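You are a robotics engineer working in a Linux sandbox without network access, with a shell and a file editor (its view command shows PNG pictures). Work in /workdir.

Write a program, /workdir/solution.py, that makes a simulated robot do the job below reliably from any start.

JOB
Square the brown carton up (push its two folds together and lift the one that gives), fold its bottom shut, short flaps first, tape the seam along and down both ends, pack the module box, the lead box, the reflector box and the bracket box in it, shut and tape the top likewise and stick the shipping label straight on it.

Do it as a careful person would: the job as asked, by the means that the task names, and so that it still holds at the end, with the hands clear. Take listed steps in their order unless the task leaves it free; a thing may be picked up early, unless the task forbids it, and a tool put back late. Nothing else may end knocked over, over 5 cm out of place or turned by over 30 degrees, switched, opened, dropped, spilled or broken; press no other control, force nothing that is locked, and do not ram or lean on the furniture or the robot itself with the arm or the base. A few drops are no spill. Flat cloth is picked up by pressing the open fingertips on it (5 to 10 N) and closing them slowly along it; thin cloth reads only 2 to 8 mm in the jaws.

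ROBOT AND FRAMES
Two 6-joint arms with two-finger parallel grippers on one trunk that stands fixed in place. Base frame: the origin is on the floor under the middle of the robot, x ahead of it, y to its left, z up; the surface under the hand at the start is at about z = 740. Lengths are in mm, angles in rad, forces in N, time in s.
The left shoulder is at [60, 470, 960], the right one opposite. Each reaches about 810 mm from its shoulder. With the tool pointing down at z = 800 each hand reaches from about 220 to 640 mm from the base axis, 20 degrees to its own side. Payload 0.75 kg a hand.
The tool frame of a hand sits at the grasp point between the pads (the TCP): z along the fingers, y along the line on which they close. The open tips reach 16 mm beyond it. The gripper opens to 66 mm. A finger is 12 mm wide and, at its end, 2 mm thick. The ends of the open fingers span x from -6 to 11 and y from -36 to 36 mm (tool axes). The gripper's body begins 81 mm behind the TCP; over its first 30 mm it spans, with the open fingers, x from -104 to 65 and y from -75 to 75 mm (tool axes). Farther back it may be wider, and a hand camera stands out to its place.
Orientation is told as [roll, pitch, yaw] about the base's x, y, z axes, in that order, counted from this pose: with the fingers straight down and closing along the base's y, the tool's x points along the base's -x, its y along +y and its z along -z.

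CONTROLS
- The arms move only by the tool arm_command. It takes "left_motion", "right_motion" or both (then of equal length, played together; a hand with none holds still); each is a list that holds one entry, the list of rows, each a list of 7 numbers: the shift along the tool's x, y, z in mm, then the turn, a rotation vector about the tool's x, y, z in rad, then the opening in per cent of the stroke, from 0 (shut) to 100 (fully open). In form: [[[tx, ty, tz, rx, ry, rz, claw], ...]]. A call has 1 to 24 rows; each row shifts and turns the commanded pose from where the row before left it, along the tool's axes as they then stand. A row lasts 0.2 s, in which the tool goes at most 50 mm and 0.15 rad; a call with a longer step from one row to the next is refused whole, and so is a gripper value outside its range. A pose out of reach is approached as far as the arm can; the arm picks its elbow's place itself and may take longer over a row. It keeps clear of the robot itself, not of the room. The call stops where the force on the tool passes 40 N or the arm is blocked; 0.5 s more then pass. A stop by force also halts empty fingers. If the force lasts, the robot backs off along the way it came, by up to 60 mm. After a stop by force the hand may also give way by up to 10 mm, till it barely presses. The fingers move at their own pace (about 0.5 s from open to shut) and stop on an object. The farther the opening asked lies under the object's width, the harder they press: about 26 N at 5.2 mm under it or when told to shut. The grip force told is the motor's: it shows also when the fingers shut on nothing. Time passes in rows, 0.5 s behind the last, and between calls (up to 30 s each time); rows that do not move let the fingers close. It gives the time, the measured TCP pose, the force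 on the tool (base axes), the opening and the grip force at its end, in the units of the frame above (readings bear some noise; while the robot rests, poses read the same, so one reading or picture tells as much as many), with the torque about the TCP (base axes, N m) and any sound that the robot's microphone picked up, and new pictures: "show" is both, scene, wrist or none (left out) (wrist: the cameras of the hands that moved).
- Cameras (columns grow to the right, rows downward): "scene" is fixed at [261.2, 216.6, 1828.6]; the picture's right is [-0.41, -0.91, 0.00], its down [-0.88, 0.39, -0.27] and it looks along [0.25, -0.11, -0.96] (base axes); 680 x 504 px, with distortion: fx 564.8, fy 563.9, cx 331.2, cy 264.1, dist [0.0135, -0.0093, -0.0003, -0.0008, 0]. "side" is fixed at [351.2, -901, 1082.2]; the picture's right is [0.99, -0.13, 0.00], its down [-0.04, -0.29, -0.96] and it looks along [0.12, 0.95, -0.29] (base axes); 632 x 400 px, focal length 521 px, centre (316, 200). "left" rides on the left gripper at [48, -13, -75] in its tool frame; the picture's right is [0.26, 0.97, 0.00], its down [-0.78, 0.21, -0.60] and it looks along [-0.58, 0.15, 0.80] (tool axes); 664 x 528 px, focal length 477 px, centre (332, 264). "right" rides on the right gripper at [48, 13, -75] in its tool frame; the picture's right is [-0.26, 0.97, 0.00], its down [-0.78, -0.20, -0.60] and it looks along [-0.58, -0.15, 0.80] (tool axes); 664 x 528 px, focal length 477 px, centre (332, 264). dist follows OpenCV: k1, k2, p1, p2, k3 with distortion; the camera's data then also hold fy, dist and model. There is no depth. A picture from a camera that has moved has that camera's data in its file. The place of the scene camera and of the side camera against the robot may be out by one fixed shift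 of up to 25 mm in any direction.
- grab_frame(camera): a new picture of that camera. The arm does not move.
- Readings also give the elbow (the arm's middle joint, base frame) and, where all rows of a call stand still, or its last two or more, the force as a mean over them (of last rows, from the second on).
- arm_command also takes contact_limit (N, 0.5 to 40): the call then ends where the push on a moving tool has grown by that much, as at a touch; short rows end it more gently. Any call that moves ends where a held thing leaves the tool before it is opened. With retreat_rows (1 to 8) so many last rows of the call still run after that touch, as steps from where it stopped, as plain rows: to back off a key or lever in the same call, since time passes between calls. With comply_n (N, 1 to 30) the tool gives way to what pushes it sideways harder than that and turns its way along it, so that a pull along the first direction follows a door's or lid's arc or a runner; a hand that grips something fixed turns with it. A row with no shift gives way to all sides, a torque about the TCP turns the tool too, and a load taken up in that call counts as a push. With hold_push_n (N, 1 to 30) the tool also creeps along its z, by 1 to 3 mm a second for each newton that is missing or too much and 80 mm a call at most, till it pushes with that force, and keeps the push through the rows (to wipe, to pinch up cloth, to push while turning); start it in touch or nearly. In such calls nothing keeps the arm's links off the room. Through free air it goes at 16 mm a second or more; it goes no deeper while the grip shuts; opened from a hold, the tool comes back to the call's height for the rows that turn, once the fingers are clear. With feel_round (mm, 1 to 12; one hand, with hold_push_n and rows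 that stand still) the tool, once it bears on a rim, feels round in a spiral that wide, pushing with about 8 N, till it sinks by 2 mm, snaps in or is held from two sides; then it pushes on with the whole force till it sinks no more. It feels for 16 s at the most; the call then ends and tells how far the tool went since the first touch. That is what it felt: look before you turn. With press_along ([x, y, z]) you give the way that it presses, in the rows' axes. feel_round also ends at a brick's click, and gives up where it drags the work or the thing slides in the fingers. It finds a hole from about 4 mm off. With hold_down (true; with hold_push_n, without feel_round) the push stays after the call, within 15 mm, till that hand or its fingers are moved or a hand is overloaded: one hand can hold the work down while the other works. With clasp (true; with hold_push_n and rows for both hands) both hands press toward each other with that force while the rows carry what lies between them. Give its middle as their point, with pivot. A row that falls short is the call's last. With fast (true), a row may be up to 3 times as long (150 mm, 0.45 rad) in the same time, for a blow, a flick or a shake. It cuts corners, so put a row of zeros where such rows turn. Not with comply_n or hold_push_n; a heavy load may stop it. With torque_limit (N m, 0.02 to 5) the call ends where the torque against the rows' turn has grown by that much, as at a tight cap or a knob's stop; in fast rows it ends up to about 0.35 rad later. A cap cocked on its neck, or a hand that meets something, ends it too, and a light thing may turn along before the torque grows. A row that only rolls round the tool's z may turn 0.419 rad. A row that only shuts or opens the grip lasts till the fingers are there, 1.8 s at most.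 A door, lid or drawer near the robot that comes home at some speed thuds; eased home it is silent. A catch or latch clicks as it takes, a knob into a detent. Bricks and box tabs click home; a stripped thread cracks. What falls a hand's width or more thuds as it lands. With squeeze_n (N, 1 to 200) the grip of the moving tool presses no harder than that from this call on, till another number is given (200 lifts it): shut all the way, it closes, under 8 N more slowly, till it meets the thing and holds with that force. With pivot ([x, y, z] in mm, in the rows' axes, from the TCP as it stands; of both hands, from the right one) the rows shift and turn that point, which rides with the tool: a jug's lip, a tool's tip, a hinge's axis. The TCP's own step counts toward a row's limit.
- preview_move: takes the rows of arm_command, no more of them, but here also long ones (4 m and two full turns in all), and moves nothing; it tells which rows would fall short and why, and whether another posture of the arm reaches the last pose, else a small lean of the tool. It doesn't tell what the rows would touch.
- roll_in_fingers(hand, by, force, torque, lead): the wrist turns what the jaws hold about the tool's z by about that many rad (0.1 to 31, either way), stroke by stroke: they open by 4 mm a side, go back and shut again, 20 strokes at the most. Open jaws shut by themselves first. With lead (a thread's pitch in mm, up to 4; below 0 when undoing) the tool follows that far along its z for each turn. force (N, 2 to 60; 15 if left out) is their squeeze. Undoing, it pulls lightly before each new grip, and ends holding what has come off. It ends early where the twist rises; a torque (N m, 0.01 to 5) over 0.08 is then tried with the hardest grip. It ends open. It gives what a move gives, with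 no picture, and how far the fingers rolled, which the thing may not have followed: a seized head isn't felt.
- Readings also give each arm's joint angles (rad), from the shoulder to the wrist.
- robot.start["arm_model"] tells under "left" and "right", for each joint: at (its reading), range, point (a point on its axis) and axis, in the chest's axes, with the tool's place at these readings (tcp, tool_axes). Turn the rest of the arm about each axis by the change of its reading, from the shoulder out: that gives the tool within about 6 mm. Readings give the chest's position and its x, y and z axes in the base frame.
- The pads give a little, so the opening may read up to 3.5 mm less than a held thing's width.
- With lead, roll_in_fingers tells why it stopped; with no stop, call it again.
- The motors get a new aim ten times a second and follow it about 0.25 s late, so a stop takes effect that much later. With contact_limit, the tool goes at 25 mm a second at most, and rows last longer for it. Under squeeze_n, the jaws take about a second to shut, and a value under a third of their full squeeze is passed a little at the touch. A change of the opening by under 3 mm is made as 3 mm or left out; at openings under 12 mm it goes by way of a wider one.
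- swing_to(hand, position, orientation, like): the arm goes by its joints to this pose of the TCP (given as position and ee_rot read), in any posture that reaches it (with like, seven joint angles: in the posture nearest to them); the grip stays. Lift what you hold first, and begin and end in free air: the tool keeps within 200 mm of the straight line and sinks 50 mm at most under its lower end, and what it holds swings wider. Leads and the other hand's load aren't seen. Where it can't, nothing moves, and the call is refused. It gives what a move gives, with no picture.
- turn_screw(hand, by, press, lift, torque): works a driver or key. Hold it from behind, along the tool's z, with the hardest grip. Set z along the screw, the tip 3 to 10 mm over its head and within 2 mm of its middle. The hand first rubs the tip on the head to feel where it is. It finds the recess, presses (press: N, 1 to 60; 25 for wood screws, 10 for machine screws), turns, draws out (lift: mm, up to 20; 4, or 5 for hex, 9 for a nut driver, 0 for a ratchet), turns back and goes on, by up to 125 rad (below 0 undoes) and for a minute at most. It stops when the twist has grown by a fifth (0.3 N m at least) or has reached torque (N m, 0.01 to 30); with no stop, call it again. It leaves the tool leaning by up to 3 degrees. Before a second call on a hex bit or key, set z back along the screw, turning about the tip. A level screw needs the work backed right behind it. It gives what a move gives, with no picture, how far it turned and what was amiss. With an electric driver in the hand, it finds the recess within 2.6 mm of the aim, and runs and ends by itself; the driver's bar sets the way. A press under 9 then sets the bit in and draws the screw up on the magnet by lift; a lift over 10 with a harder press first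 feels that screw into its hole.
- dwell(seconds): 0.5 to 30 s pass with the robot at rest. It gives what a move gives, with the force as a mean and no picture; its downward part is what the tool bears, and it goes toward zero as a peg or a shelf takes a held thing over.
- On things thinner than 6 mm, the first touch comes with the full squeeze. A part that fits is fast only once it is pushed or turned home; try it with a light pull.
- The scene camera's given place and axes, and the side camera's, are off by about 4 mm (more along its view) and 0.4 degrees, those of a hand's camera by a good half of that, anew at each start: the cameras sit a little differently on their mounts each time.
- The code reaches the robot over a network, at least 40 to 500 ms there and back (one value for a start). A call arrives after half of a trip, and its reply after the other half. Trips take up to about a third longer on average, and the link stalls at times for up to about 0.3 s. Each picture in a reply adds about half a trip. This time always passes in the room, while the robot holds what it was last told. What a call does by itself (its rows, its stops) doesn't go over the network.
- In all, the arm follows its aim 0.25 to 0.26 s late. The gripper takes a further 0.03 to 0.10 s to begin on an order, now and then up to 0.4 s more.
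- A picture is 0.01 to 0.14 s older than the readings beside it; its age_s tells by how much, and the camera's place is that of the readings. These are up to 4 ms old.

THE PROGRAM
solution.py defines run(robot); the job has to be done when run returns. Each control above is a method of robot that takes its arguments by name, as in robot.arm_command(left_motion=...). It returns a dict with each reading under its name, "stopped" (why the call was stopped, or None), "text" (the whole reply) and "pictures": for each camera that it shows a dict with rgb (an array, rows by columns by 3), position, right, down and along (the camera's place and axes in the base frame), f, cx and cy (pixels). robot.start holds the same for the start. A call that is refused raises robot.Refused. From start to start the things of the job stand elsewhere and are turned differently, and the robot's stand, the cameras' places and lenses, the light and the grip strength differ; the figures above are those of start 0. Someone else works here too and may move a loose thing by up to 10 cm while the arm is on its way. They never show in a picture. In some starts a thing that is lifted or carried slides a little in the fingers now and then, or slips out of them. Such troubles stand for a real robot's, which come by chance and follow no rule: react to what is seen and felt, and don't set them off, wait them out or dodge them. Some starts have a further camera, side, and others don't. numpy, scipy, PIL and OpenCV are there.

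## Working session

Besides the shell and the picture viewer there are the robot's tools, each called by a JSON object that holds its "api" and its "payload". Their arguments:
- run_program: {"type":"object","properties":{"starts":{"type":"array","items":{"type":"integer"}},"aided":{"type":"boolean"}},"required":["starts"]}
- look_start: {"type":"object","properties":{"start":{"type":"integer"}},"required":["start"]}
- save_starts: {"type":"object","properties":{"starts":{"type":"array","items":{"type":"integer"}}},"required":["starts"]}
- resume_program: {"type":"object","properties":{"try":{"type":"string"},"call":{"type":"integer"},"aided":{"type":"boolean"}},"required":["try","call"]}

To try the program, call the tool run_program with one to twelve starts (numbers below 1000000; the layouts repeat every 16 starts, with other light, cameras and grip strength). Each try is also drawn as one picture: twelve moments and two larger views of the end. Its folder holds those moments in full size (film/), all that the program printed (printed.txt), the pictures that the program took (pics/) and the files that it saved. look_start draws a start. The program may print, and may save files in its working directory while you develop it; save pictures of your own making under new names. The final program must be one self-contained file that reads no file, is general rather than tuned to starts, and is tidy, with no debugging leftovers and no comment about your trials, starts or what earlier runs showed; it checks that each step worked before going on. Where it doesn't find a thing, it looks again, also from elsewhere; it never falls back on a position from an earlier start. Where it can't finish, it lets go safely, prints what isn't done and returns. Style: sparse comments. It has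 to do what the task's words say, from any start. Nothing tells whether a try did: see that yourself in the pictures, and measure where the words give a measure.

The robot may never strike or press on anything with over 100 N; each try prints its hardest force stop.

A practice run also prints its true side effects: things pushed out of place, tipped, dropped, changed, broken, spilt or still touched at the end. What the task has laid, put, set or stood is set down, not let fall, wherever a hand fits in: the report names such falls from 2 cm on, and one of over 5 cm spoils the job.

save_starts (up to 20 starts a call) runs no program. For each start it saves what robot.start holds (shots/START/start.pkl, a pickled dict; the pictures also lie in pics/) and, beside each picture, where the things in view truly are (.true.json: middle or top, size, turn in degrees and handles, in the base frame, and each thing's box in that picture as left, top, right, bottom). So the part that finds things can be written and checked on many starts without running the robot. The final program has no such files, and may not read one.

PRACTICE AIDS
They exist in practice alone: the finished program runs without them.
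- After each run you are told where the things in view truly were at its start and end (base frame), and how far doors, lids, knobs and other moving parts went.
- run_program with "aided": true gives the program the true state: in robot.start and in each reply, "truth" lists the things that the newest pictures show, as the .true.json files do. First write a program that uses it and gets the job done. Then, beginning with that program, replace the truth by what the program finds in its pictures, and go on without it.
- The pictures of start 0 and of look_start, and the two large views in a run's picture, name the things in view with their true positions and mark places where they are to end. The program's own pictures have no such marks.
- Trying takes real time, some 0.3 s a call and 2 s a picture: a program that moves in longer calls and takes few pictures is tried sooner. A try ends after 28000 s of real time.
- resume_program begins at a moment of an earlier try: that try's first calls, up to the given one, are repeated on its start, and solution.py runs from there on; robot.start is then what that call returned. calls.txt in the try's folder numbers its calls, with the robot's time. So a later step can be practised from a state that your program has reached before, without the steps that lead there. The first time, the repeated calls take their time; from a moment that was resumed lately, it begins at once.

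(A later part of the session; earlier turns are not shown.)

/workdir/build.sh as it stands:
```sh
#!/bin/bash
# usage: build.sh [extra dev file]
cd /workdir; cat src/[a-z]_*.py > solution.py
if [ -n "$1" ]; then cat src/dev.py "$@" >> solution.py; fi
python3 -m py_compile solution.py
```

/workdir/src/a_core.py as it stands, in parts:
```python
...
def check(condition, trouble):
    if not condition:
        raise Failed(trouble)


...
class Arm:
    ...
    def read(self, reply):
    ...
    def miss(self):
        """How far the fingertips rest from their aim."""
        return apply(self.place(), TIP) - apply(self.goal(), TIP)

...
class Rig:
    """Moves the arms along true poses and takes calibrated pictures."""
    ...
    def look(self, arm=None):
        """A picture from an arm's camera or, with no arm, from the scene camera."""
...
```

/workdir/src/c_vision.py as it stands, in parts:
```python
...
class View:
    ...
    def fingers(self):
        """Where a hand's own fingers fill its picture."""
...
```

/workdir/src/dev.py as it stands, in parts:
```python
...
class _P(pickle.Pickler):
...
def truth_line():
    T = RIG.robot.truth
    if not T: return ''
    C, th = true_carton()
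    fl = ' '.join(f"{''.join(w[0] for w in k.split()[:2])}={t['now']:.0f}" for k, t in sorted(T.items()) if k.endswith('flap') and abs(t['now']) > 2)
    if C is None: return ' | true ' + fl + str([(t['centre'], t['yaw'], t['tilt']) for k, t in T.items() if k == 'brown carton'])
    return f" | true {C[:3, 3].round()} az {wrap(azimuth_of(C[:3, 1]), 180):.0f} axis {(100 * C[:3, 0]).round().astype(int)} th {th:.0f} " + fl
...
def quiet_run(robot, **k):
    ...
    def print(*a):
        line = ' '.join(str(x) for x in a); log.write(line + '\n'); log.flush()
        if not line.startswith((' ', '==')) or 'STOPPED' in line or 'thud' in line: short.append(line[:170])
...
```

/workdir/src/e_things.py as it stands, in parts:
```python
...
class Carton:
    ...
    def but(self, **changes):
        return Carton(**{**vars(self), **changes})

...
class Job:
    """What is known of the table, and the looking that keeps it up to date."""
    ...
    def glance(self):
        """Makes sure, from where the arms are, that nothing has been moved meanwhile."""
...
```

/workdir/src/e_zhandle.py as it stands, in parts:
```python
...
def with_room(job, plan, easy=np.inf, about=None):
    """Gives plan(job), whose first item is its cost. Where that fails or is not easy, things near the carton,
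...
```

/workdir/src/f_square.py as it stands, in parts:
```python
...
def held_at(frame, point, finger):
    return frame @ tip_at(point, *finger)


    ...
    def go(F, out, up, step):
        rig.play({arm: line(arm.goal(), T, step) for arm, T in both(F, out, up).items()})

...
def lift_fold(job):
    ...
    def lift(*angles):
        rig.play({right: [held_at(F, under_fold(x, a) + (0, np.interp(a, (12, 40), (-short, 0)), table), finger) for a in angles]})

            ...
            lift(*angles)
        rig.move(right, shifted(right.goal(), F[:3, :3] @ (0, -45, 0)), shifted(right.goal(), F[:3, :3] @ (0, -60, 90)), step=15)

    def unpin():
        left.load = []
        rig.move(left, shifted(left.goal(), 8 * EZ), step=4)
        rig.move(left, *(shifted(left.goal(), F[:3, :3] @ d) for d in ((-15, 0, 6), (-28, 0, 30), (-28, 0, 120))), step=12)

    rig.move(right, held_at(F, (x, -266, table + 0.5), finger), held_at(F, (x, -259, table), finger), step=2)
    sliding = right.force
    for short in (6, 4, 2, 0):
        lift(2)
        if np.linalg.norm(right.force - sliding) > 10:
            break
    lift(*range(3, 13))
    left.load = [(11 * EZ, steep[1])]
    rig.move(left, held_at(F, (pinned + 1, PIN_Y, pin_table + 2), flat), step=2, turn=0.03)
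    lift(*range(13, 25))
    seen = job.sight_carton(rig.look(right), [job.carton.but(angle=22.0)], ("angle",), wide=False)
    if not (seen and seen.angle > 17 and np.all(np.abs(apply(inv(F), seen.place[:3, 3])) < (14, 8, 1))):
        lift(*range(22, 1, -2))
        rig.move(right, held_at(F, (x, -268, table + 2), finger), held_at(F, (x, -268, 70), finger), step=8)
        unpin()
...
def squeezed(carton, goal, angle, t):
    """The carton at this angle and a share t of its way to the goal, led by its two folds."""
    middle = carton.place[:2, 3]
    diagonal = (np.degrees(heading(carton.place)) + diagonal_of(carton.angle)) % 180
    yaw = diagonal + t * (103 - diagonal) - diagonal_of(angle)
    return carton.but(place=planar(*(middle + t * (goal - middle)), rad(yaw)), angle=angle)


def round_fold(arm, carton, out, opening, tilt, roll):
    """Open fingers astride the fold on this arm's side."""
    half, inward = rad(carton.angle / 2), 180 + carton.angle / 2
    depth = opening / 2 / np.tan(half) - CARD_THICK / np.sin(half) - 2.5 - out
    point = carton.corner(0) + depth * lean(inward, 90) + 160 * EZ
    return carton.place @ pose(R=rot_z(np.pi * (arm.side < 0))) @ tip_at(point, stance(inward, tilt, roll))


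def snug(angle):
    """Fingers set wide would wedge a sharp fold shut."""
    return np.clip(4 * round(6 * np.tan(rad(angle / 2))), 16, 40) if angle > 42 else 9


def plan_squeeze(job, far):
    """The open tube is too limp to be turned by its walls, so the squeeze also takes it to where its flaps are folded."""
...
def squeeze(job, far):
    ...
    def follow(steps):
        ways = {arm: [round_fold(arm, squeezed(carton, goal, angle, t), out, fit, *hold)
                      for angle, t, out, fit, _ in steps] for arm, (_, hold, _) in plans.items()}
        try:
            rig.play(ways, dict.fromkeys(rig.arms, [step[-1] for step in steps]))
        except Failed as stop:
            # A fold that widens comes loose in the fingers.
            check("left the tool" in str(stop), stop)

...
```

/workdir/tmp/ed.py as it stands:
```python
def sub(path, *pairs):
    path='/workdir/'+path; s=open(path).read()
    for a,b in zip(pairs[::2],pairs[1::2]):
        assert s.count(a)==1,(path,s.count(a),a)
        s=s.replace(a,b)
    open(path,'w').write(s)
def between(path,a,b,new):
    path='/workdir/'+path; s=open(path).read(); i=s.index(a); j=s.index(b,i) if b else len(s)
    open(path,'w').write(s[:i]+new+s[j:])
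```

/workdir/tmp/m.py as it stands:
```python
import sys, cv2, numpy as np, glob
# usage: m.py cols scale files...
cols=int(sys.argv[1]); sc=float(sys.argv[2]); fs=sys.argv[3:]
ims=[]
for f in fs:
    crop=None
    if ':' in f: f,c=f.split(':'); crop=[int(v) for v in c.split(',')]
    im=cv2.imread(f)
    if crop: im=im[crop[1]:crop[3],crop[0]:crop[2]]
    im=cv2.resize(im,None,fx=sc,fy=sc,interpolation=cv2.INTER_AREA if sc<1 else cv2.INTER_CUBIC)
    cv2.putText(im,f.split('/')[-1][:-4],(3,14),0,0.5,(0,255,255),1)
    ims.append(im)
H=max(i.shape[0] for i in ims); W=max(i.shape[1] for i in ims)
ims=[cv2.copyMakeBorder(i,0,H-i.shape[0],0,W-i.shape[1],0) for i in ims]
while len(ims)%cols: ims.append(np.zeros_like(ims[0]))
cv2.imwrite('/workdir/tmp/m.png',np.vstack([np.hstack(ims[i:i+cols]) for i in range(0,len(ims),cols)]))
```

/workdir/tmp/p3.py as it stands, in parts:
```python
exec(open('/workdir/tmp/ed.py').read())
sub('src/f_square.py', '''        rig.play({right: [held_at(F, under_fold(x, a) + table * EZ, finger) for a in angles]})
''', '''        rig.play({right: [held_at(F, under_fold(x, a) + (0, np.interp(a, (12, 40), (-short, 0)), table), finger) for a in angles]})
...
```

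```bash
cd /workdir; grep -A32 "^sq" runs/121_start99/printed.txt | cut -c1-150 | head -40; grep -vE "glance" runs/120_start99/log.txt | sed -n 5,30p | cut -c1-200; sed -n 300,330p old/src_2355/f_square.py
```

```text
sq [150] | true [413. 139. 867.] az 87 axis [   0    0 -100] th 55 
 [150] left at [354.9 305.  904.3] err [0.6 0.3 0.2] F [-6.4, 2.9, 2.7] w 16.4
 [150] right at [472.4 -27.4 904.2] err [0.5 0.2 0.1] F [-11.3, -6.9, 1.1] w 16.0
sq [154] | true [413. 130. 867.] az 83 axis [   0    0 -100] th 65 
 [154] left at [357.4 293.5 904.3] err [0.9 0.6 0.3] F [-4.4, 1.2, 1.7] w 15.5
 [154] right at [468.  -30.3 903.2] err [ 2.  -0.7 -0.9] F [15.7, 8.1, -3.0] w 15.7
sq [158] | true [410. 124. 867.] az 79 axis [   0    0 -100] th 73 
 [158] left at [360.9 277.2 904.8] err [0.9 0.4 0.8] F [-5.7, 4.3, 2.9] w 20.0
 [158] right at [460.3 -29.  903.5] err [ 1.6 -1.5 -0.6] F [14.6, 5.9, -3.9] w 20.0
sq [162] | true [408. 117. 866.] az 75 axis [   0    0 -100] th 81 
 [162] left at [363.2 263.6 904.8] err [0.8 1.4 0.8] F [-6.3, 4.5, 3.4] w 20.7
 [162] right at [454.3 -29.8 903.5] err [ 1.7 -3.1 -0.6] F [14.2, 6.3, 0.7] w 20.7
sq [166] | true [406. 110. 866.] az 70 axis [   0    0 -100] th 95 
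 [166] left at [367.6 242.6 903.6] err [ 1.1 -0.2 -0.4] F [-4.2, 3.8, 0.6] w 29.0
 [166] right at [446.1 -23.9 903.9] err [ 1.4 -2.7 -0.2] F [7.9, 4.0, 0.3] w 28.8
sq [170] | true [405. 103. 866.] az 66 axis [   0    0 -100] th 104 
 [170] left at [370.  225.  903.9] err [ 0.7  0.3 -0.1] F [-5.8, 4.3, 1.8] w 32.5
 [170] right at [440.1 -19.7 905.7] err [ 1.9 -2.9  1.6] F [-5.0, -4.7, 1.8] w 32.9
sq [174] | true [405.  96. 866.] az 63 axis [   0    0 -100] th 114 
 [174] left at [373.3 206.7 903.5] err [ 1.   1.9 -0.5] F [-5.9, 6.5, 1.7] w 40.0
 [174] right at [434.6 -14.  904.1] err [ 3.1 -3.   0. ] F [-9.2, -9.5, 2.8] w 40.9
sq [178] | true [402.  89. 866.] az 60 axis [   0    0 -100] th 124 
 [178] left at [373.9 188.  903.8] err [ 0.5  1.4 -0.3] F [-4.7, 7.7, 1.7] w 40.2
 [178] right at [429.   -9.6 904.1] err [ 2.4 -2.9  0. ] F [-12.2, -10.5, 1.3] w 40.7
sq [182] | true [399.  90. 866.] az 69 axis [   0    0 -100] th 90 
 [182] left at [351.8 269.3 905.4] err [ 1.  -0.6  1.4] F [6.1, -2.4, -4.2] w 40.0
 [182] right at [449.9 -89.7 904.1] err [0.8 0.2 0.1] F [9.4, 5.0, -4.0] w 40.3
  survey [187] [400.  91.] az 69 177 th 89 short 0 long 0 | true [([327.0, 118.0, 866.0], -111.0, 90)]
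  survey [59] [389. 115.] az -19 lying th 2 short 0 long 0 | true [([389.0, 115.0, 742.0], -110.0, 0)]
   #110 arm_command: left hand out of reach, approached as far as the arm can: row 6 (row 6: the arm would meet the robot's body; short by 6.0 mm and 0.0 rad)
  survey [121] [470. 188.] az -7 lying th 45 short 0 long 0 | true [([472.0, 189.0, 742.0], -97.0, 0)]
== ck_02_open_flat: call 121 t 169 cpu 8
  survey [138] [421. 134.] az -93 177 th 53 short 0 long 0 | true [([361.0, 181.0, 866.0], -94.0, 90)]
== ck_03_stand_up: call 138 t 194 cpu 9
  survey [139] [421. 134.] az -93 177 th 53 short 0 long 0 | true [([361.0, 181.0, 866.0], -94.0, 90)]
   #155 arm_command: stopped in row 7 (right hand): the held thing left the tool; the commanded pose is now the measured one | STOPPED stopped in row 7 (right hand): the held thing left the tool; the 
  survey [162] [424.  85.] az 91 177 th 33 short 0 long 0 | true [([379.0, 146.0, 866.0], -89.0, 90)]
  survey [183] [445.  90.] az 92 177 th 28 short 0 long 0 | true [([405.0, 155.0, 866.0], -88.0, 90)]
  survey [204] [444.  88.] az 91 177 th 28 short 0 long 0 | true [([406.0, 155.0, 866.0], -89.0, 90)]
   #220 arm_command: stopped in row 8 (left hand): the held thing left the tool; the commanded pose is now the measured one | STOPPED stopped in row 8 (left hand): the held thing left the tool; the co
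  survey [227] [431.  83.] az 93 177 th 27 short 0 long 0 | true [([391.0, 148.0, 866.0], -87.0, 90)]
make square: the carton does not stay square
    misses left [-0.4  0.5  1.3] F [1.5, 0.0, -3.1] w 39.8 right [0.2 0.  0.2] F [4.7, -4.9, 2.8] w 39.8
  survey [228] [431.  83.] az 93 177 th 27 short 0 long 0 | true [([391.0, 148.0, 866.0], -87.0, 90)]
   #244 arm_command: stopped in row 8 (right hand): the held thing left the tool; the commanded pose is now the measured one | STOPPED stopped in row 8 (right hand): the held thing left the tool; the 
  survey [251] [416.  86.] az 90 177 th 28 short 0 long 0 | true [([379.0, 151.0, 866.0], -90.0, 90)]
  survey [272] [443.  92.] az 92 177 th 28 short 0 long 0 | true [([403.0, 158.0, 866.0], -88.0, 90)]
  survey [293] [444.  92.] az 92 177 th 28 short 0 long 0 | true [([404.0, 159.0, 866.0], -88.0, 90)]
   #309 arm_command: stopped in row 3 (left hand): the held thing left the tool; the commanded pose is now the measured one | STOPPED stopped in row 3 (left hand): the held thing left the tool; the co
  survey [317] [430. 104.] az 91 177 th 26 short 0 long 0 | true [([394.0, 171.0, 866.0], -89.0, 90)]
make square: the carton does not stay square
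    misses left [-0.5  0.6  1.3] F [2.7, 1.7, -3.6] w 39.8 right [0.5 0.1 0.1] F [4.4, -4.9, 3.0] w 40.7
  survey [318] [430. 104.] az 91 177 th 26 short 0 long 0 | true [([394.0, 171.0, 866.0], -89.0, 90)]
  survey [339] [441.  89.] az 92 177 th 27 short 0 long 0 | true [([402.0, 155.0, 866.0], -88.0, 90)]
                           for y in range(-60, 121, 15) for dx in (0, -20, 20)])


def squeeze(job, far):
    """Takes the standing carton's two folds between open fingers and pushes them together to this angle."""
    _, goal, plans = with_room(job, lambda job: plan_squeeze(job, far))
    rig, carton, first = job.rig, job.carton, job.carton.angle
    closing = [(first, 0, out, snug(first)) for out in (28, 21, 14, 8, 4, 4, 4, 4, 0)]
    pushing = [(angle, t, 0, snug(angle)) for t, angle in np.linspace((0, first), (1, far), 22)[1:]]
    easing = [(angle, 1, 0, 40) for angle in (far, *np.arange(far, 80, -4))] + [(82, 1, 20, 40), (82, 1, 45, 40)]
    for arm, (_, _, posture) in plans.items():
        job.go(arm, posture, 44)
    job.glance()
    job.carton = squeezed(carton, goal, 90.0, 1)
    steps = closing + pushing + easing
    ways = {arm: [round_fold(arm, squeezed(carton, goal, angle, t), out, opening, *hold) for angle, t, out, opening in steps]
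            for arm, (_, hold, _) in plans.items()}
    openings = [44] * 5 + [step[3] for step in steps[5:]]
    for k in (0, *range(len(closing), len(closing + pushing) + 1, 3)):
        rows = slice(k, {0: len(closing), len(closing + pushing): None}.get(k, k + 3))
        try:
            rig.play({arm: way[rows] for arm, way in ways.items()}, dict.fromkeys(rig.arms, openings[rows]))
        except Failed as stop:
            # A fold that widens comes loose in the fingers.
            check("left the tool" in str(stop), stop)


def ready_to_fold(job):
    try:
        return 87.5 < job.carton.angle < 96 and plan_flaps(job, job.carton, SHORT)
    except Failed:
```

```bash
cd /workdir/runs/123_start87/pics; python3 ../../../tmp/m.py 2 6 172_scene.png:310,40,420,150 172_scene.png:270,250,380,360 194_scene.png:310,40,420,150 194_scene.png:270,250,380,360; grep -n "squeeze_n" /workdir/src/*.py
```

```text
(no output)
```

View /workdir/tmp/m.png

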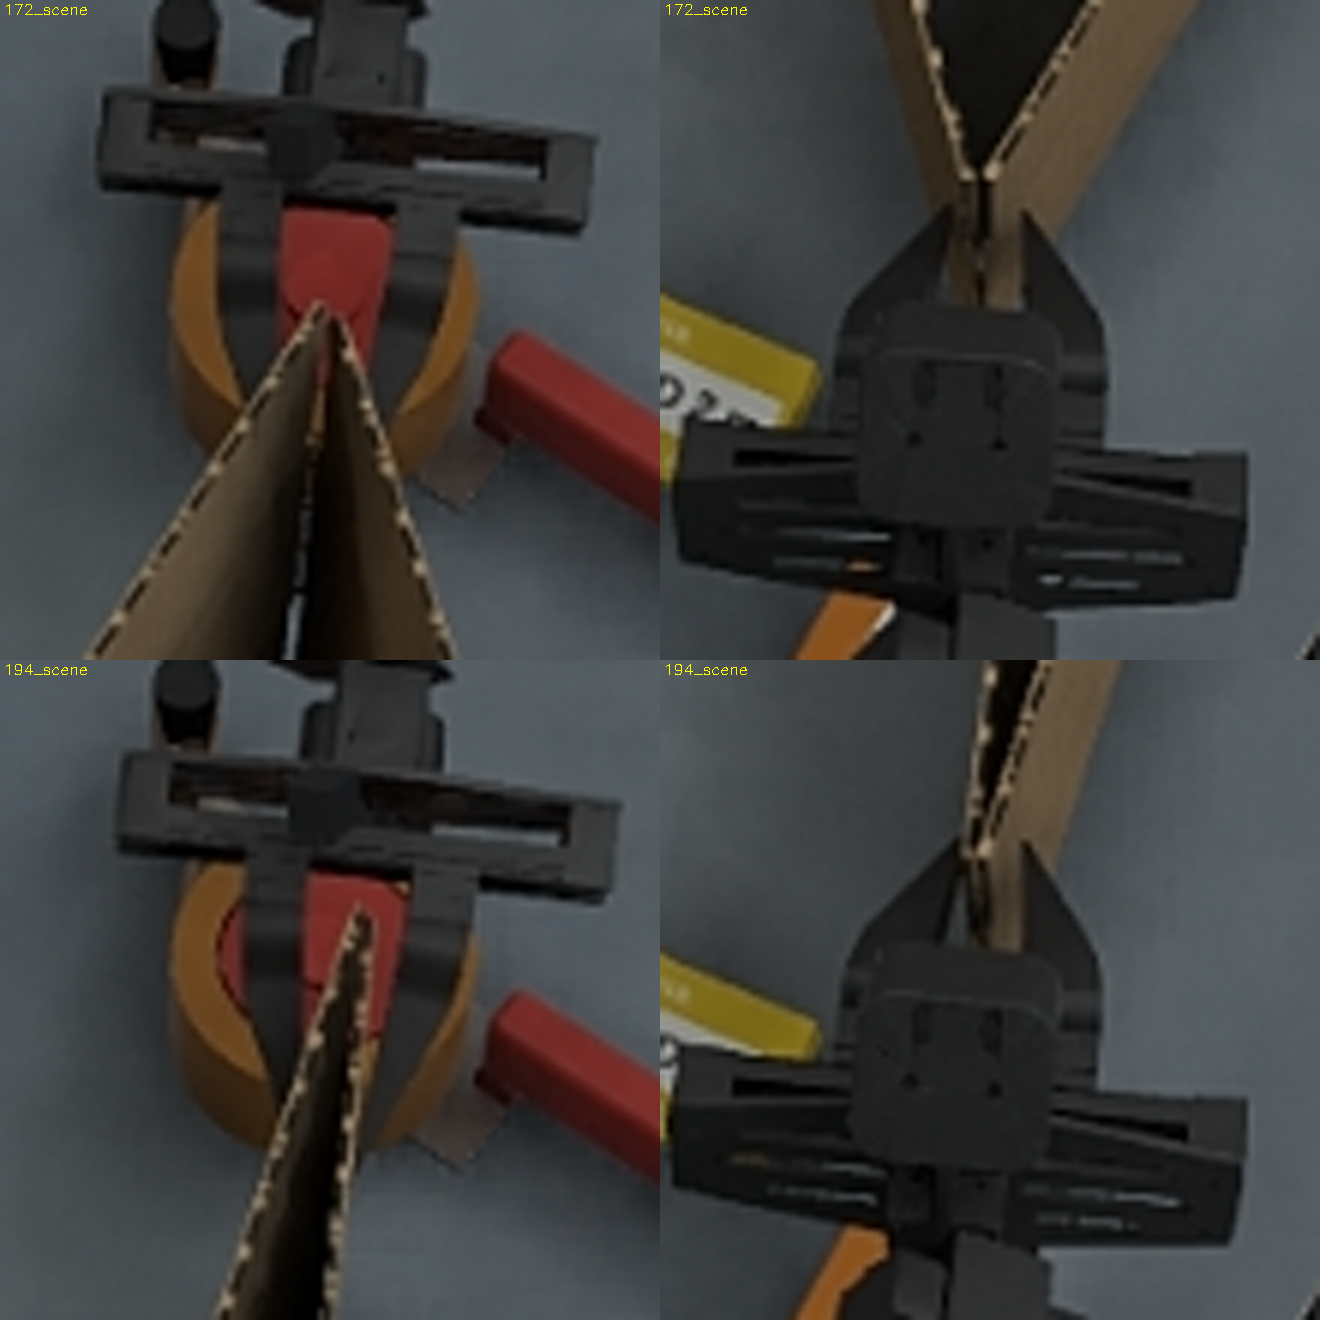

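```bash
cd /workdir; cat tmp/ed.py; cat > tmp/p4.py <<'E'
exec(open('tmp/ed.py').read())
sub('src/f_square.py', '''held_at(F, (x, -259, table), finger), step=2)
    sliding = right.force
    for short in (6, 4, 2, 0):
        lift(2)
        if np.linalg.norm(right.force - sliding) > 10:
            break
''', '''held_at(F, (x, -263, table), finger), step=2)
    sliding = right.force
    # The finger is wedged under the fold as far as it goes without jamming.
    for short in range(12, -1, -1):
        lift(2)
        if np.linalg.norm(right.force - sliding) > 14:
            break
''',
'''16, 40) if angle > 42 else 9''', '''16 if angle > 46 else 12, 40)''',
'''        ways = {arm: [round_fold(arm, squeezed(carton, goal, angle, t), out, fit, *hold)
                      for angle, t, out, fit, _ in steps] for arm, (_, hold, _) in plans.items()}
''', '''        ways = {arm: [round_fold(arm, squeezed(carton, goal, angle, t), out, min(opening, snug(angle)), *hold)
                      for angle, t, out, opening in steps] for arm, (_, hold, _) in plans.items()}
''')
E
grep -n "def follow" -A36 src/f_square.py | head -5
```

```text
def sub(path, *pairs):
    path='/workdir/'+path; s=open(path).read()
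    for a,b in zip(pairs[::2],pairs[1::2]):
        assert s.count(a)==1,(path,s.count(a),a)
        s=s.replace(a,b)
    open(path,'w').write(s)
def between(path,a,b,new):
    path='/workdir/'+path; s=open(path).read(); i=s.index(a); j=s.index(b,i) if b else len(s)
    open(path,'w').write(s[:i]+new+s[j:])
311:    def follow(steps):
312-        ways = {arm: [round_fold(arm, squeezed(carton, goal, angle, t), out, fit, *hold)
313-                      for angle, t, out, fit, _ in steps] for arm, (_, hold, _) in plans.items()}
314-        try:
315-            rig.play(ways, dict.fromkeys(rig.arms, [step[-1] for step in steps]))
```

```bash
cd /workdir; cat > tmp/p4.py <<'E'
exec(open('tmp/ed.py').read())
sub('src/f_square.py', '''held_at(F, (x, -259, table), finger), step=2)
    sliding = right.force
    for short in (6, 4, 2, 0):
        lift(2)
        if np.linalg.norm(right.force - sliding) > 10:
            break
''', '''held_at(F, (x, -263, table), finger), step=2)
    sliding = right.force
    # The finger is wedged under the fold as far as it goes without jamming.
    for short in range(12, -1, -1):
        lift(2)
        if np.linalg.norm(right.force - sliding) > 14:
            break
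''',
'''16, 40) if angle > 42 else 9''', '''16 if angle > 46 else 12, 40)''')
between('src/f_square.py', '    def follow(steps):', 'def ready_to_fold', '''    def follow(steps, openings=None):
        ways = {arm: [round_fold(arm, squeezed(carton, goal, angle, t), out, opening, *hold) for angle, t, out, opening in steps]
                for arm, (_, hold, _) in plans.items()}
        try:
            rig.play(ways, dict.fromkeys(rig.arms, openings or [step[-1] for step in steps]))
        except Failed as stop:
            # A fold that widens comes loose in the fingers.
            check("left the tool" in str(stop), stop)

    _, goal, plans = with_room(job, lambda job: plan_squeeze(job, far))
    rig, carton, first = job.rig, job.carton, job.carton.angle
    for arm, (_, _, posture) in plans.items():
        job.go(arm, posture, 44)
    job.glance()
    narrow, slack = snug(first), 4 if first > 46 else 1
    follow([(first, 0, out, narrow) for out in (28, 21, 14, 8, *[slack] * 4, 0)], [44] * 5 + [narrow] * 4)
    pushing = [(angle, t, 0, snug(angle)) for t, angle in np.linspace((0, first), (1, far), 22)[1:]]
    for k in range(3, len(pushing) + 1, 3):
        follow(pushing[k - 3:k])
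        angle, t, *_ = pushing[k - 1]
        job.carton = squeezed(carton, goal, angle, t)
        seen = k in (6, 12) and job.sight_carton(rig.look(), [job.carton, job.carton.but(angle=first)], ("angle",))
        if seen and seen.angle < angle - 18:
            job.carton = seen
            return follow([pushing[k - 1]] * 3 + [(first, t, out, narrow) for out in (0, 20, 36)], [50] * 6)
    job.carton = squeezed(carton, goal, 90.0, 1)
    follow([(angle, 1, 0, 40) for angle in (far, *np.arange(far, 80, -4))] + [(82, 1, 20, 40), (82, 1, 45, 40)])


''')
E
python3 tmp/p4.py; cat > tmp/x3.py <<'E'
_play = Rig.play
def play(rig, paths, openings=None, loads=None, **options):
    names = [f.name for f in traceback.extract_stack()]
    try: _play(rig, paths, openings, loads, **options)
    finally:
        if names[-2] == 'lift': print('   lift', rig.right.force, rig.right.miss())
        if names[-2] == 'follow': print('   follow', *(f'{a.width} {a.squeeze} {a.miss()}' for a in rig.arms))
Rig.play = play
_squeeze = squeeze
def squeeze(job, far):
    print('SQUEEZE from', round(job.carton.angle), far); _squeeze(job, far)
_sc = Job.sight_carton
def sight_carton(job, *a, **k):
    seen = _sc(job, *a, **k)
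    if traceback.extract_stack()[-2].name == 'squeeze': print('saw', seen and round(seen.angle), 'of', round(job.carton.angle), truth_line()[-8:])
    return seen
Job.sight_carton = sight_carton
def run(robot):
    quiet_run(robot, tries=1, until=4)
E
./build.sh tmp/x3.py
```

```text
(no output)
```

{"api": "run_program", "payload": {"starts": [103,104,87,88,102,99], "aided": true}}

```text
start 103: the program ran to its end; ended at 137 s after 108 calls; force stops 1, the hardest at 41 N; side effects: none; picture: runs/124_start103/film.png
truly, at the start (base frame, mm): module box middle [347.0, 305.0, 758.0], turned -90.0 degrees; brown carton inside top [347.0, -2.0, 818.0], turned -75.0 degrees; lead box middle [455.0, 212.0, 755.0], turned -175.0 degrees; reflector box middle [412.0, 449.0, 751.0], turned 27.0 degrees; bracket box middle [306.0, -480.0, 756.0], turned -87.0 degrees; shipping label middle [574.0, 325.0, 815.0], turned -119.0 degrees; brown carton front bottom flap middle [304.0, -13.0, 742.0], turned to 0.0 degrees (shut 90.0, open 0.0); brown carton back bottom flap middle [344.0, -158.0, 751.0], turned to 0.0 degrees (shut 90.0, open 0.0); brown carton left bottom flap middle [298.0, 21.0, 748.0], turned to 0.0 degrees (shut 90.0, open 0.0); label feeder middle [596.0, 312.0, 777.0], turned -119.0 degrees; brown carton right bottom flap middle [357.0, -191.0, 744.0], turned to -0.0 degrees (shut 90.0, open 0.0); brown carton left wall middle [380.0, 44.0, 748.0], turned to 2.0 degrees (shut 90.0, open 0.0); brown carton back wall middle [429.0, -135.0, 751.0], turned to 178.0 degrees (shut 90.0, open 0.0); brown carton right wall middle [439.0, -169.0, 744.0], turned to 2.0 degrees (shut 90.0, open 0.0); brown carton left top flap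 middle [462.0, 66.0, 748.0], turned to 0.0 degrees (shut 90.0, open 0.0); brown carton front top flap middle [475.0, 34.0, 742.0], turned to 0.0 degrees (shut 90.0, open 0.0)
truly, at the end (base frame, mm): brown carton middle [483.0, 41.0, 742.0], turned -101.0 degrees; module box middle [347.0, 305.0, 758.0], turned -90.0 degrees; brown carton inside top [440.0, 49.0, 819.0], turned -101.0 degrees; lead box middle [455.0, 212.0, 755.0], turned -175.0 degrees; reflector box middle [412.0, 449.0, 751.0], turned 27.0 degrees; bracket box middle [306.0, -480.0, 756.0], turned -87.0 degrees; shipping label middle [574.0, 325.0, 815.0], turned -119.0 degrees; brown carton front bottom flap middle [396.0, 57.0, 742.0], turned to -0.0 degrees (shut 90.0, open 0.0); brown carton left bottom flap middle [407.0, 91.0, 749.0], turned to -1.1 degrees (shut 90.0, open 0.0); brown carton right bottom flap middle [365.0, -125.0, 744.0], turned to 0.0 degrees (shut 90.0, open 0.0); brown carton back bottom flap middle [368.0, -90.0, 751.0], turned to 0.0 degrees (shut 90.0, open 0.0); brown carton right wall middle [448.0, -141.0, 744.0], turned to 2.0 degrees (shut 90.0, open 0.0); brown carton back wall middle [455.0, -107.0, 751.0], turned to 178.0 degrees (shut 90.0, open 0.0); brown carton left wall middle [490.0, 75.0, 748.0], turned to 2.0 degrees (shut 90.0, open 0.0); red tape gun middle [487.0, -302.0, 769.0], turned -8.0 degrees; brown carton right top flap middle [532.0, -157.0, 744.0], turned to 0.2 degrees (shut 90.0, open 0.0)
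truly, parts that move: brown carton front bottom flap turns from 90 (shut) to 0 (open) degrees: 0 at the start, -0.1 to 0.1 on the way, -0 at the end; brown carton back bottom flap turns from 90 (shut) to 0 (open) degrees: 0 at the start, 0 to 0 on the way, 0 at the end; brown carton left bottom flap turns from 90 (shut) to 0 (open) degrees: 0 at the start, -1.1 to 0.2 on the way, -1.1 at the end; brown carton right bottom flap turns from 90 (shut) to 0 (open) degrees: -0 at the start, -0 to -0 on the way, 0 at the end; brown carton left wall turns from 90 (shut) to 0 (open) degrees: 2 at the start, 2 to 2 on the way, 2 at the end; brown carton back wall turns from 90 (shut) to 0 (open) degrees: 178 at the start, 178 to 178 on the way, 178 at the end; brown carton right wall turns from 90 (shut) to 0 (open) degrees: 2 at the start, 2 to 2 on the way, 2 at the end; brown carton left top flap turns from 90 (shut) to 0 (open) degrees: 0 at the start, 0 to 0 on the way, 0 at the end
   #104 arm_command: stopped in row 1 (right hand): the force on the tool passed its limit at 41 N (the readings are from after the stop); the commanded pose is now the m
open flat: stopped in row 1 (right hand): the force on the tool passed its limit at 41 N (the readings are from after the stop); the commanded pose is now the measured on
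GAVE UP Failed('stopped in row 1 (right hand): the force on the tool passed its limit at 41 N (the readings are from after the stop); the commanded pose is now the measur
end [108] | true [469. -33. 746.] az 79 axis [ 98 -19   0] th 2

start 104: the program ran to its end; ended at 239 s after 166 calls; force stops 0; side effects: none; picture: runs/124_start104/film.png
truly, at the start (base frame, mm): brown carton middle [475.0, -45.0, 742.0], turned -90.0 degrees; module box middle [356.0, 291.0, 758.0], turned 65.0 degrees; brown carton inside top [430.0, -45.0, 818.0], turned -90.0 degrees; lead box middle [506.0, 115.0, 755.0], turned 91.0 degrees; reflector box middle [483.0, 235.0, 751.0], turned -49.0 degrees; bracket box middle [482.0, -531.0, 756.0], turned 168.0 degrees; shipping label middle [605.0, 170.0, 815.0], turned -90.0 degrees; brown carton left bottom flap middle [390.0, -10.0, 748.0], turned to 0.0 degrees (shut 90.0, open 0.0); brown carton back bottom flap middle [386.0, -195.0, 751.0], turned to 0.0 degrees (shut 90.0, open 0.0); brown carton left wall middle [475.0, -10.0, 748.0], turned to 2.0 degrees (shut 90.0, open 0.0); brown carton right bottom flap middle [390.0, -230.0, 744.0], turned to -0.0 degrees (shut 90.0, open 0.0); brown carton back wall middle [475.0, -195.0, 751.0], turned to 178.0 degrees (shut 90.0, open 0.0); brown carton front bottom flap middle [386.0, -45.0, 742.0], turned to 0.0 degrees (shut 90.0, open 0.0); brown carton right wall middle [475.0, -230.0, 744.0], turned to 2.0 degrees (shut 90.0, open 0.0); label feeder middle [631.0, 170.0, 777.0], turned -90.0 degrees; brown carton left top flap middle [560.0, -10.0, 748.0], turned to 0.0 degrees (shut 90.0, open 0.0)
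truly, at the end (base frame, mm): brown carton middle [320.0, -8.0, 866.0], turned -116.0 degrees; module box middle [356.0, 291.0, 758.0], turned 65.0 degrees; brown carton inside top [389.0, -42.0, 911.0], turned -116.0 degrees; lead box middle [506.0, 115.0, 755.0], turned 91.0 degrees; reflector box middle [483.0, 235.0, 751.0], turned -49.0 degrees; bracket box middle [482.0, -531.0, 756.0], turned 168.0 degrees; shipping label middle [605.0, 170.0, 815.0], turned -90.0 degrees; sensor housing middle [415.0, 875.0, 751.0], turned -96.0 degrees; sensor housing middle [475.0, 800.0, 751.0], turned -80.0 degrees
truly, parts that move: brown carton left bottom flap turns from 90 (shut) to 0 (open) degrees: 0 at the start, 0 to 0.4 on the way, 0.4 at the end; brown carton back bottom flap turns from 90 (shut) to 0 (open) degrees: 0 at the start, -6.7 to 0 on the way, -0.1 at the end; brown carton left wall turns from 90 (shut) to 0 (open) degrees: 2 at the start, 2 to 124.4 on the way, 88.1 at the end; brown carton right bottom flap turns from 90 (shut) to 0 (open) degrees: -0 at the start, -0 to 6.8 on the way, 1.2 at the end; brown carton back wall turns from 90 (shut) to 0 (open) degrees: 178 at the start, 55.6 to 178 on the way, 91.9 at the end; brown carton front bottom flap turns from 90 (shut) to 0 (open) degrees: 0 at the start, -0.7 to 0.1 on the way, 0.1 at the end; brown carton right wall turns from 90 (shut) to 0 (open) degrees: 2 at the start, 2 to 124.4 on the way, 88.1 at the end; brown carton left top flap turns from 90 (shut) to 0 (open) degrees: 0 at the start, 0 to 0 on the way, 0 at the end
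SQUEEZE from 54 126.5
saw 76 of 75 ] th 78 
saw 97 of 95 ] th 98

start 87: the program ran to its end; ended at 287 s after 194 calls; force stops 0; side effects: none; picture: runs/124_start87/film.png
truly, at the start (base frame, mm): brown carton middle [390.0, 10.0, 742.0], turned -75.0 degrees; module box middle [347.0, 305.0, 758.0], turned -90.0 degrees; brown carton inside top [347.0, -2.0, 818.0], turned -75.0 degrees; lead box middle [455.0, 212.0, 755.0], turned -175.0 degrees; reflector box middle [412.0, 449.0, 751.0], turned 27.0 degrees; bracket box middle [306.0, -480.0, 756.0], turned -87.0 degrees; shipping label middle [574.0, 325.0, 815.0], turned -119.0 degrees; brown carton front bottom flap middle [304.0, -13.0, 742.0], turned to 0.0 degrees (shut 90.0, open 0.0); brown carton left bottom flap middle [298.0, 21.0, 748.0], turned to 0.0 degrees (shut 90.0, open 0.0); brown carton back bottom flap middle [344.0, -158.0, 751.0], turned to 0.0 degrees (shut 90.0, open 0.0); brown carton left wall middle [380.0, 44.0, 748.0], turned to 2.0 degrees (shut 90.0, open 0.0); brown carton back wall middle [429.0, -135.0, 751.0], turned to 178.0 degrees (shut 90.0, open 0.0); brown carton right bottom flap middle [357.0, -191.0, 744.0], turned to -0.0 degrees (shut 90.0, open 0.0); brown carton front top flap middle [475.0, 34.0, 742.0], turned to 0.0 degrees (shut 90.0, open 0.0); brown carton left top flap middle [462.0, 66.0, 748.0], turned to 0.0 degrees (shut 90.0, open 0.0); brown carton back top flap middle [515.0, -111.0, 751.0], turned to 0.0 degrees (shut 90.0, open 0.0)
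truly, at the end (base frame, mm): brown carton middle [327.0, 30.0, 866.0], turned -112.0 degrees; module box middle [347.0, 305.0, 758.0], turned -90.0 degrees; brown carton inside top [398.0, 1.0, 911.0], turned -112.0 degrees; lead box middle [455.0, 212.0, 755.0], turned -175.0 degrees; reflector box middle [412.0, 449.0, 751.0], turned 27.0 degrees; bracket box middle [306.0, -480.0, 756.0], turned -87.0 degrees; shipping label middle [574.0, 325.0, 815.0], turned -119.0 degrees
truly, parts that move: brown carton front bottom flap turns from 90 (shut) to 0 (open) degrees: 0 at the start, -0.6 to 0.2 on the way, 0.2 at the end; brown carton left bottom flap turns from 90 (shut) to 0 (open) degrees: 0 at the start, 0 to 0.4 on the way, 0.4 at the end; brown carton back bottom flap turns from 90 (shut) to 0 (open) degrees: 0 at the start, -8.4 to 0.3 on the way, 0.3 at the end; brown carton left wall turns from 90 (shut) to 0 (open) degrees: 2 at the start, 2 to 126.1 on the way, 92.7 at the end; brown carton back wall turns from 90 (shut) to 0 (open) degrees: 178 at the start, 53.9 to 178 on the way, 87.3 at the end; brown carton right bottom flap turns from 90 (shut) to 0 (open) degrees: -0 at the start, -0 to 7 on the way, 1.2 at the end; brown carton front top flap turns from 90 (shut) to 0 (open) degrees: 0 at the start, 0 to 1.5 on the way, 0.4 at the end; brown carton left top flap turns from 90 (shut) to 0 (open) degrees: 0 at the start, 0 to 0 on the way, -0 at the end
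SQUEEZE from 49 126.5
saw 64 of 71 ] th 66 
saw 90 of 93 ] th 92 
SQUEEZE from 86 129.03960944922412
saw 95 of 98 ] th 97 
saw 107 of 110  th 109

start 88: the program ran to its end; ended at 271 s after 186 calls; force stops 0; side effects: none; picture: runs/124_start88/film.png
truly, at the start (base frame, mm): brown carton middle [475.0, -45.0, 742.0], turned -90.0 degrees; module box middle [356.0, 291.0, 758.0], turned 65.0 degrees; brown carton inside top [430.0, -45.0, 818.0], turned -90.0 degrees; lead box middle [506.0, 115.0, 755.0], turned 91.0 degrees; reflector box middle [483.0, 235.0, 751.0], turned -49.0 degrees; bracket box middle [482.0, -531.0, 756.0], turned 168.0 degrees; shipping label middle [605.0, 170.0, 815.0], turned -90.0 degrees; brown carton back bottom flap middle [386.0, -195.0, 751.0], turned to 0.0 degrees (shut 90.0, open 0.0); brown carton right bottom flap middle [390.0, -230.0, 744.0], turned to -0.0 degrees (shut 90.0, open 0.0); brown carton front bottom flap middle [386.0, -45.0, 742.0], turned to 0.0 degrees (shut 90.0, open 0.0); brown carton left bottom flap middle [390.0, -10.0, 748.0], turned to 0.0 degrees (shut 90.0, open 0.0); brown carton back wall middle [475.0, -195.0, 751.0], turned to 178.0 degrees (shut 90.0, open 0.0); brown carton right wall middle [475.0, -230.0, 744.0], turned to 2.0 degrees (shut 90.0, open 0.0); brown carton left wall middle [475.0, -10.0, 748.0], turned to 2.0 degrees (shut 90.0, open 0.0); brown carton back top flap middle [564.0, -195.0, 751.0], turned to 0.0 degrees (shut 90.0, open 0.0); brown carton front top flap middle [564.0, -45.0, 742.0], turned to 0.0 degrees (shut 90.0, open 0.0)
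truly, at the end (base frame, mm): brown carton middle [327.0, -18.0, 866.0], turned -110.0 degrees; module box middle [356.0, 291.0, 758.0], turned 65.0 degrees; brown carton inside top [399.0, -45.0, 911.0], turned -110.0 degrees; lead box middle [506.0, 115.0, 755.0], turned 91.0 degrees; reflector box middle [483.0, 235.0, 751.0], turned -49.0 degrees; bracket box middle [482.0, -531.0, 756.0], turned 168.0 degrees; shipping label middle [605.0, 170.0, 815.0], turned -90.0 degrees; sensor housing middle [415.0, 875.0, 751.0], turned -96.0 degrees
truly, parts that move: brown carton back bottom flap turns from 90 (shut) to 0 (open) degrees: 0 at the start, -7.2 to 0 on the way, 0 at the end; brown carton right bottom flap turns from 90 (shut) to 0 (open) degrees: -0 at the start, -0 to 7.4 on the way, 1.2 at the end; brown carton front bottom flap turns from 90 (shut) to 0 (open) degrees: 0 at the start, -1.5 to 0.1 on the way, 0.1 at the end; brown carton left bottom flap turns from 90 (shut) to 0 (open) degrees: 0 at the start, 0 to 0 on the way, 0 at the end; brown carton back wall turns from 90 (shut) to 0 (open) degrees: 178 at the start, 56.4 to 178 on the way, 92.1 at the end; brown carton right wall turns from 90 (shut) to 0 (open) degrees: 2 at the start, 2 to 123.6 on the way, 87.9 at the end; brown carton left wall turns from 90 (shut) to 0 (open) degrees: 2 at the start, 2 to 123.6 on the way, 87.9 at the end; brown carton back top flap turns from 90 (shut) to 0 (open) degrees: 0 at the start, 0 to 0.6 on the way, 0.6 at the end
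SQUEEZE from 54 126.5
saw 71 of 75 ] th 72 
saw 93 of 96 ] th 94

start 102: the program ran to its end; ended at 286 s after 172 calls; force stops 0; side effects: none; picture: runs/124_start102/film.png
truly, at the start (base frame, mm): brown carton middle [312.0, 40.0, 742.0], turned -87.0 degrees; module box middle [263.0, 326.0, 758.0], turned -70.0 degrees; brown carton inside top [267.0, 38.0, 818.0], turned -87.0 degrees; lead box middle [422.0, 255.0, 755.0], turned 1.0 degrees; reflector box middle [387.0, 405.0, 751.0], turned -109.0 degrees; bracket box middle [359.0, -483.0, 756.0], turned 117.0 degrees; shipping label middle [520.0, 286.0, 815.0], turned -82.0 degrees; brown carton back wall middle [320.0, -110.0, 751.0], turned to 178.0 degrees (shut 90.0, open 0.0); brown carton back top flap middle [409.0, -105.0, 751.0], turned to 0.0 degrees (shut 90.0, open 0.0); brown carton front top flap middle [401.0, 45.0, 742.0], turned to 0.0 degrees (shut 90.0, open 0.0); brown carton left wall middle [310.0, 75.0, 748.0], turned to 2.0 degrees (shut 90.0, open 0.0); brown carton back bottom flap middle [232.0, -115.0, 751.0], turned to 0.0 degrees (shut 90.0, open 0.0); brown carton left top flap middle [395.0, 80.0, 748.0], turned to 0.0 degrees (shut 90.0, open 0.0); brown carton front bottom flap middle [223.0, 35.0, 742.0], turned to 0.0 degrees (shut 90.0, open 0.0); brown carton left bottom flap middle [225.0, 70.0, 748.0], turned to 0.0 degrees (shut 90.0, open 0.0); label feeder middle [546.0, 290.0, 777.0], turned -82.0 degrees
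truly, at the end (base frame, mm): brown carton middle [331.0, 46.0, 866.0], turned -111.0 degrees; module box middle [263.0, 326.0, 758.0], turned -70.0 degrees; brown carton inside top [403.0, 19.0, 911.0], turned -111.0 degrees; lead box middle [422.0, 255.0, 755.0], turned 1.0 degrees; reflector box middle [387.0, 405.0, 751.0], turned -109.0 degrees; bracket box middle [359.0, -483.0, 756.0], turned 117.0 degrees; shipping label middle [520.0, 286.0, 815.0], turned -82.0 degrees
truly, parts that move: brown carton back wall turns from 90 (shut) to 0 (open) degrees: 178 at the start, 56.3 to 178 on the way, 91.9 at the end; brown carton back top flap turns from 90 (shut) to 0 (open) degrees: 0 at the start, 0 to 0.2 on the way, 0.2 at the end; brown carton front top flap turns from 90 (shut) to 0 (open) degrees: 0 at the start, 0 to 1.2 on the way, 0.8 at the end; brown carton left wall turns from 90 (shut) to 0 (open) degrees: 2 at the start, 2 to 123.7 on the way, 88.1 at the end; brown carton back bottom flap turns from 90 (shut) to 0 (open) degrees: 0 at the start, -7.1 to 0.2 on the way, 0.2 at the end; brown carton left top flap turns from 90 (shut) to 0 (open) degrees: 0 at the start, -0.2 to 0 on the way, -0.2 at the end; brown carton front bottom flap turns from 90 (shut) to 0 (open) degrees: 0 at the start, -0.3 to 0.1 on the way, -0.1 at the end; brown carton left bottom flap turns from 90 (shut) to 0 (open) degrees: 0 at the start, 0 to 0.4 on the way, 0.3 at the end
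SQUEEZE from 50 126.5
saw 66 of 72 ] th 68 
saw 90 of 94 ] th 92

start 99: the program ran to its end; ended at 277 s after 198 calls; force stops 0; side effects: none; picture: runs/124_start99/film.png
truly, at the start (base frame, mm): brown carton middle [389.0, 115.0, 742.0], turned -110.0 degrees; module box middle [260.0, 458.0, 758.0], turned 68.0 degrees; brown carton inside top [347.0, 130.0, 818.0], turned -110.0 degrees; lead box middle [380.0, 381.0, 755.0], turned -32.0 degrees; reflector box middle [375.0, 489.0, 751.0], turned -90.0 degrees; bracket box middle [369.0, -328.0, 756.0], turned 10.0 degrees; shipping label middle [555.0, 377.0, 815.0], turned -107.0 degrees; brown carton back bottom flap middle [255.0, 4.0, 751.0], turned to 0.0 degrees (shut 90.0, open 0.0); brown carton back wall middle [339.0, -26.0, 751.0], turned to 178.0 degrees (shut 90.0, open 0.0); brown carton back top flap middle [423.0, -56.0, 751.0], turned to 0.0 degrees (shut 90.0, open 0.0); brown carton front bottom flap middle [306.0, 145.0, 742.0], turned to 0.0 degrees (shut 90.0, open 0.0); brown carton left bottom flap middle [321.0, 177.0, 748.0], turned to 0.0 degrees (shut 90.0, open 0.0); brown carton left wall middle [401.0, 148.0, 748.0], turned to 2.0 degrees (shut 90.0, open 0.0); brown carton front top flap middle [473.0, 85.0, 742.0], turned to 0.0 degrees (shut 90.0, open 0.0); brown carton left top flap middle [481.0, 120.0, 748.0], turned to 0.0 degrees (shut 90.0, open 0.0); red tape gun middle [491.0, -173.0, 769.0], turned 4.0 degrees
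truly, at the end (base frame, mm): brown carton middle [328.0, 116.0, 866.0], turned -113.0 degrees; module box middle [260.0, 458.0, 758.0], turned 68.0 degrees; brown carton inside top [399.0, 86.0, 911.0], turned -113.0 degrees; lead box middle [380.0, 381.0, 755.0], turned -32.0 degrees; reflector box middle [375.0, 489.0, 751.0], turned -90.0 degrees; bracket box middle [369.0, -328.0, 756.0], turned 10.0 degrees; shipping label middle [555.0, 377.0, 815.0], turned -107.0 degrees
truly, parts that move: brown carton back bottom flap turns from 90 (shut) to 0 (open) degrees: 0 at the start, -7.5 to 0 on the way, 0 at the end; brown carton back wall turns from 90 (shut) to 0 (open) degrees: 178 at the start, 53.6 to 178 on the way, 87.1 at the end; brown carton back top flap turns from 90 (shut) to 0 (open) degrees: 0 at the start, -0.1 to 0.3 on the way, -0.1 at the end; brown carton front bottom flap turns from 90 (shut) to 0 (open) degrees: 0 at the start, -0.2 to 0.1 on the way, -0.1 at the end; brown carton left bottom flap turns from 90 (shut) to 0 (open) degrees: 0 at the start, 0 to 0.5 on the way, 0.5 at the end; brown carton left wall turns from 90 (shut) to 0 (open) degrees: 2 at the start, 2 to 126.4 on the way, 92.9 at the end; brown carton front top flap turns from 90 (shut) to 0 (open) degrees: 0 at the start, 0 to 1.4 on the way, 0.6 at the end; brown carton left top flap turns from 90 (shut) to 0 (open) degrees: 0 at the start, 0 to 1.3 on the way, 0.8 at the end
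SQUEEZE from 53 126.5
saw 75 of 74 ] th 76 
saw 95 of 95 ] th 97 
SQUEEZE from 86 128.83638213119204
saw 96 of 98 ] th 97 
saw 107 of 111  th 108
```

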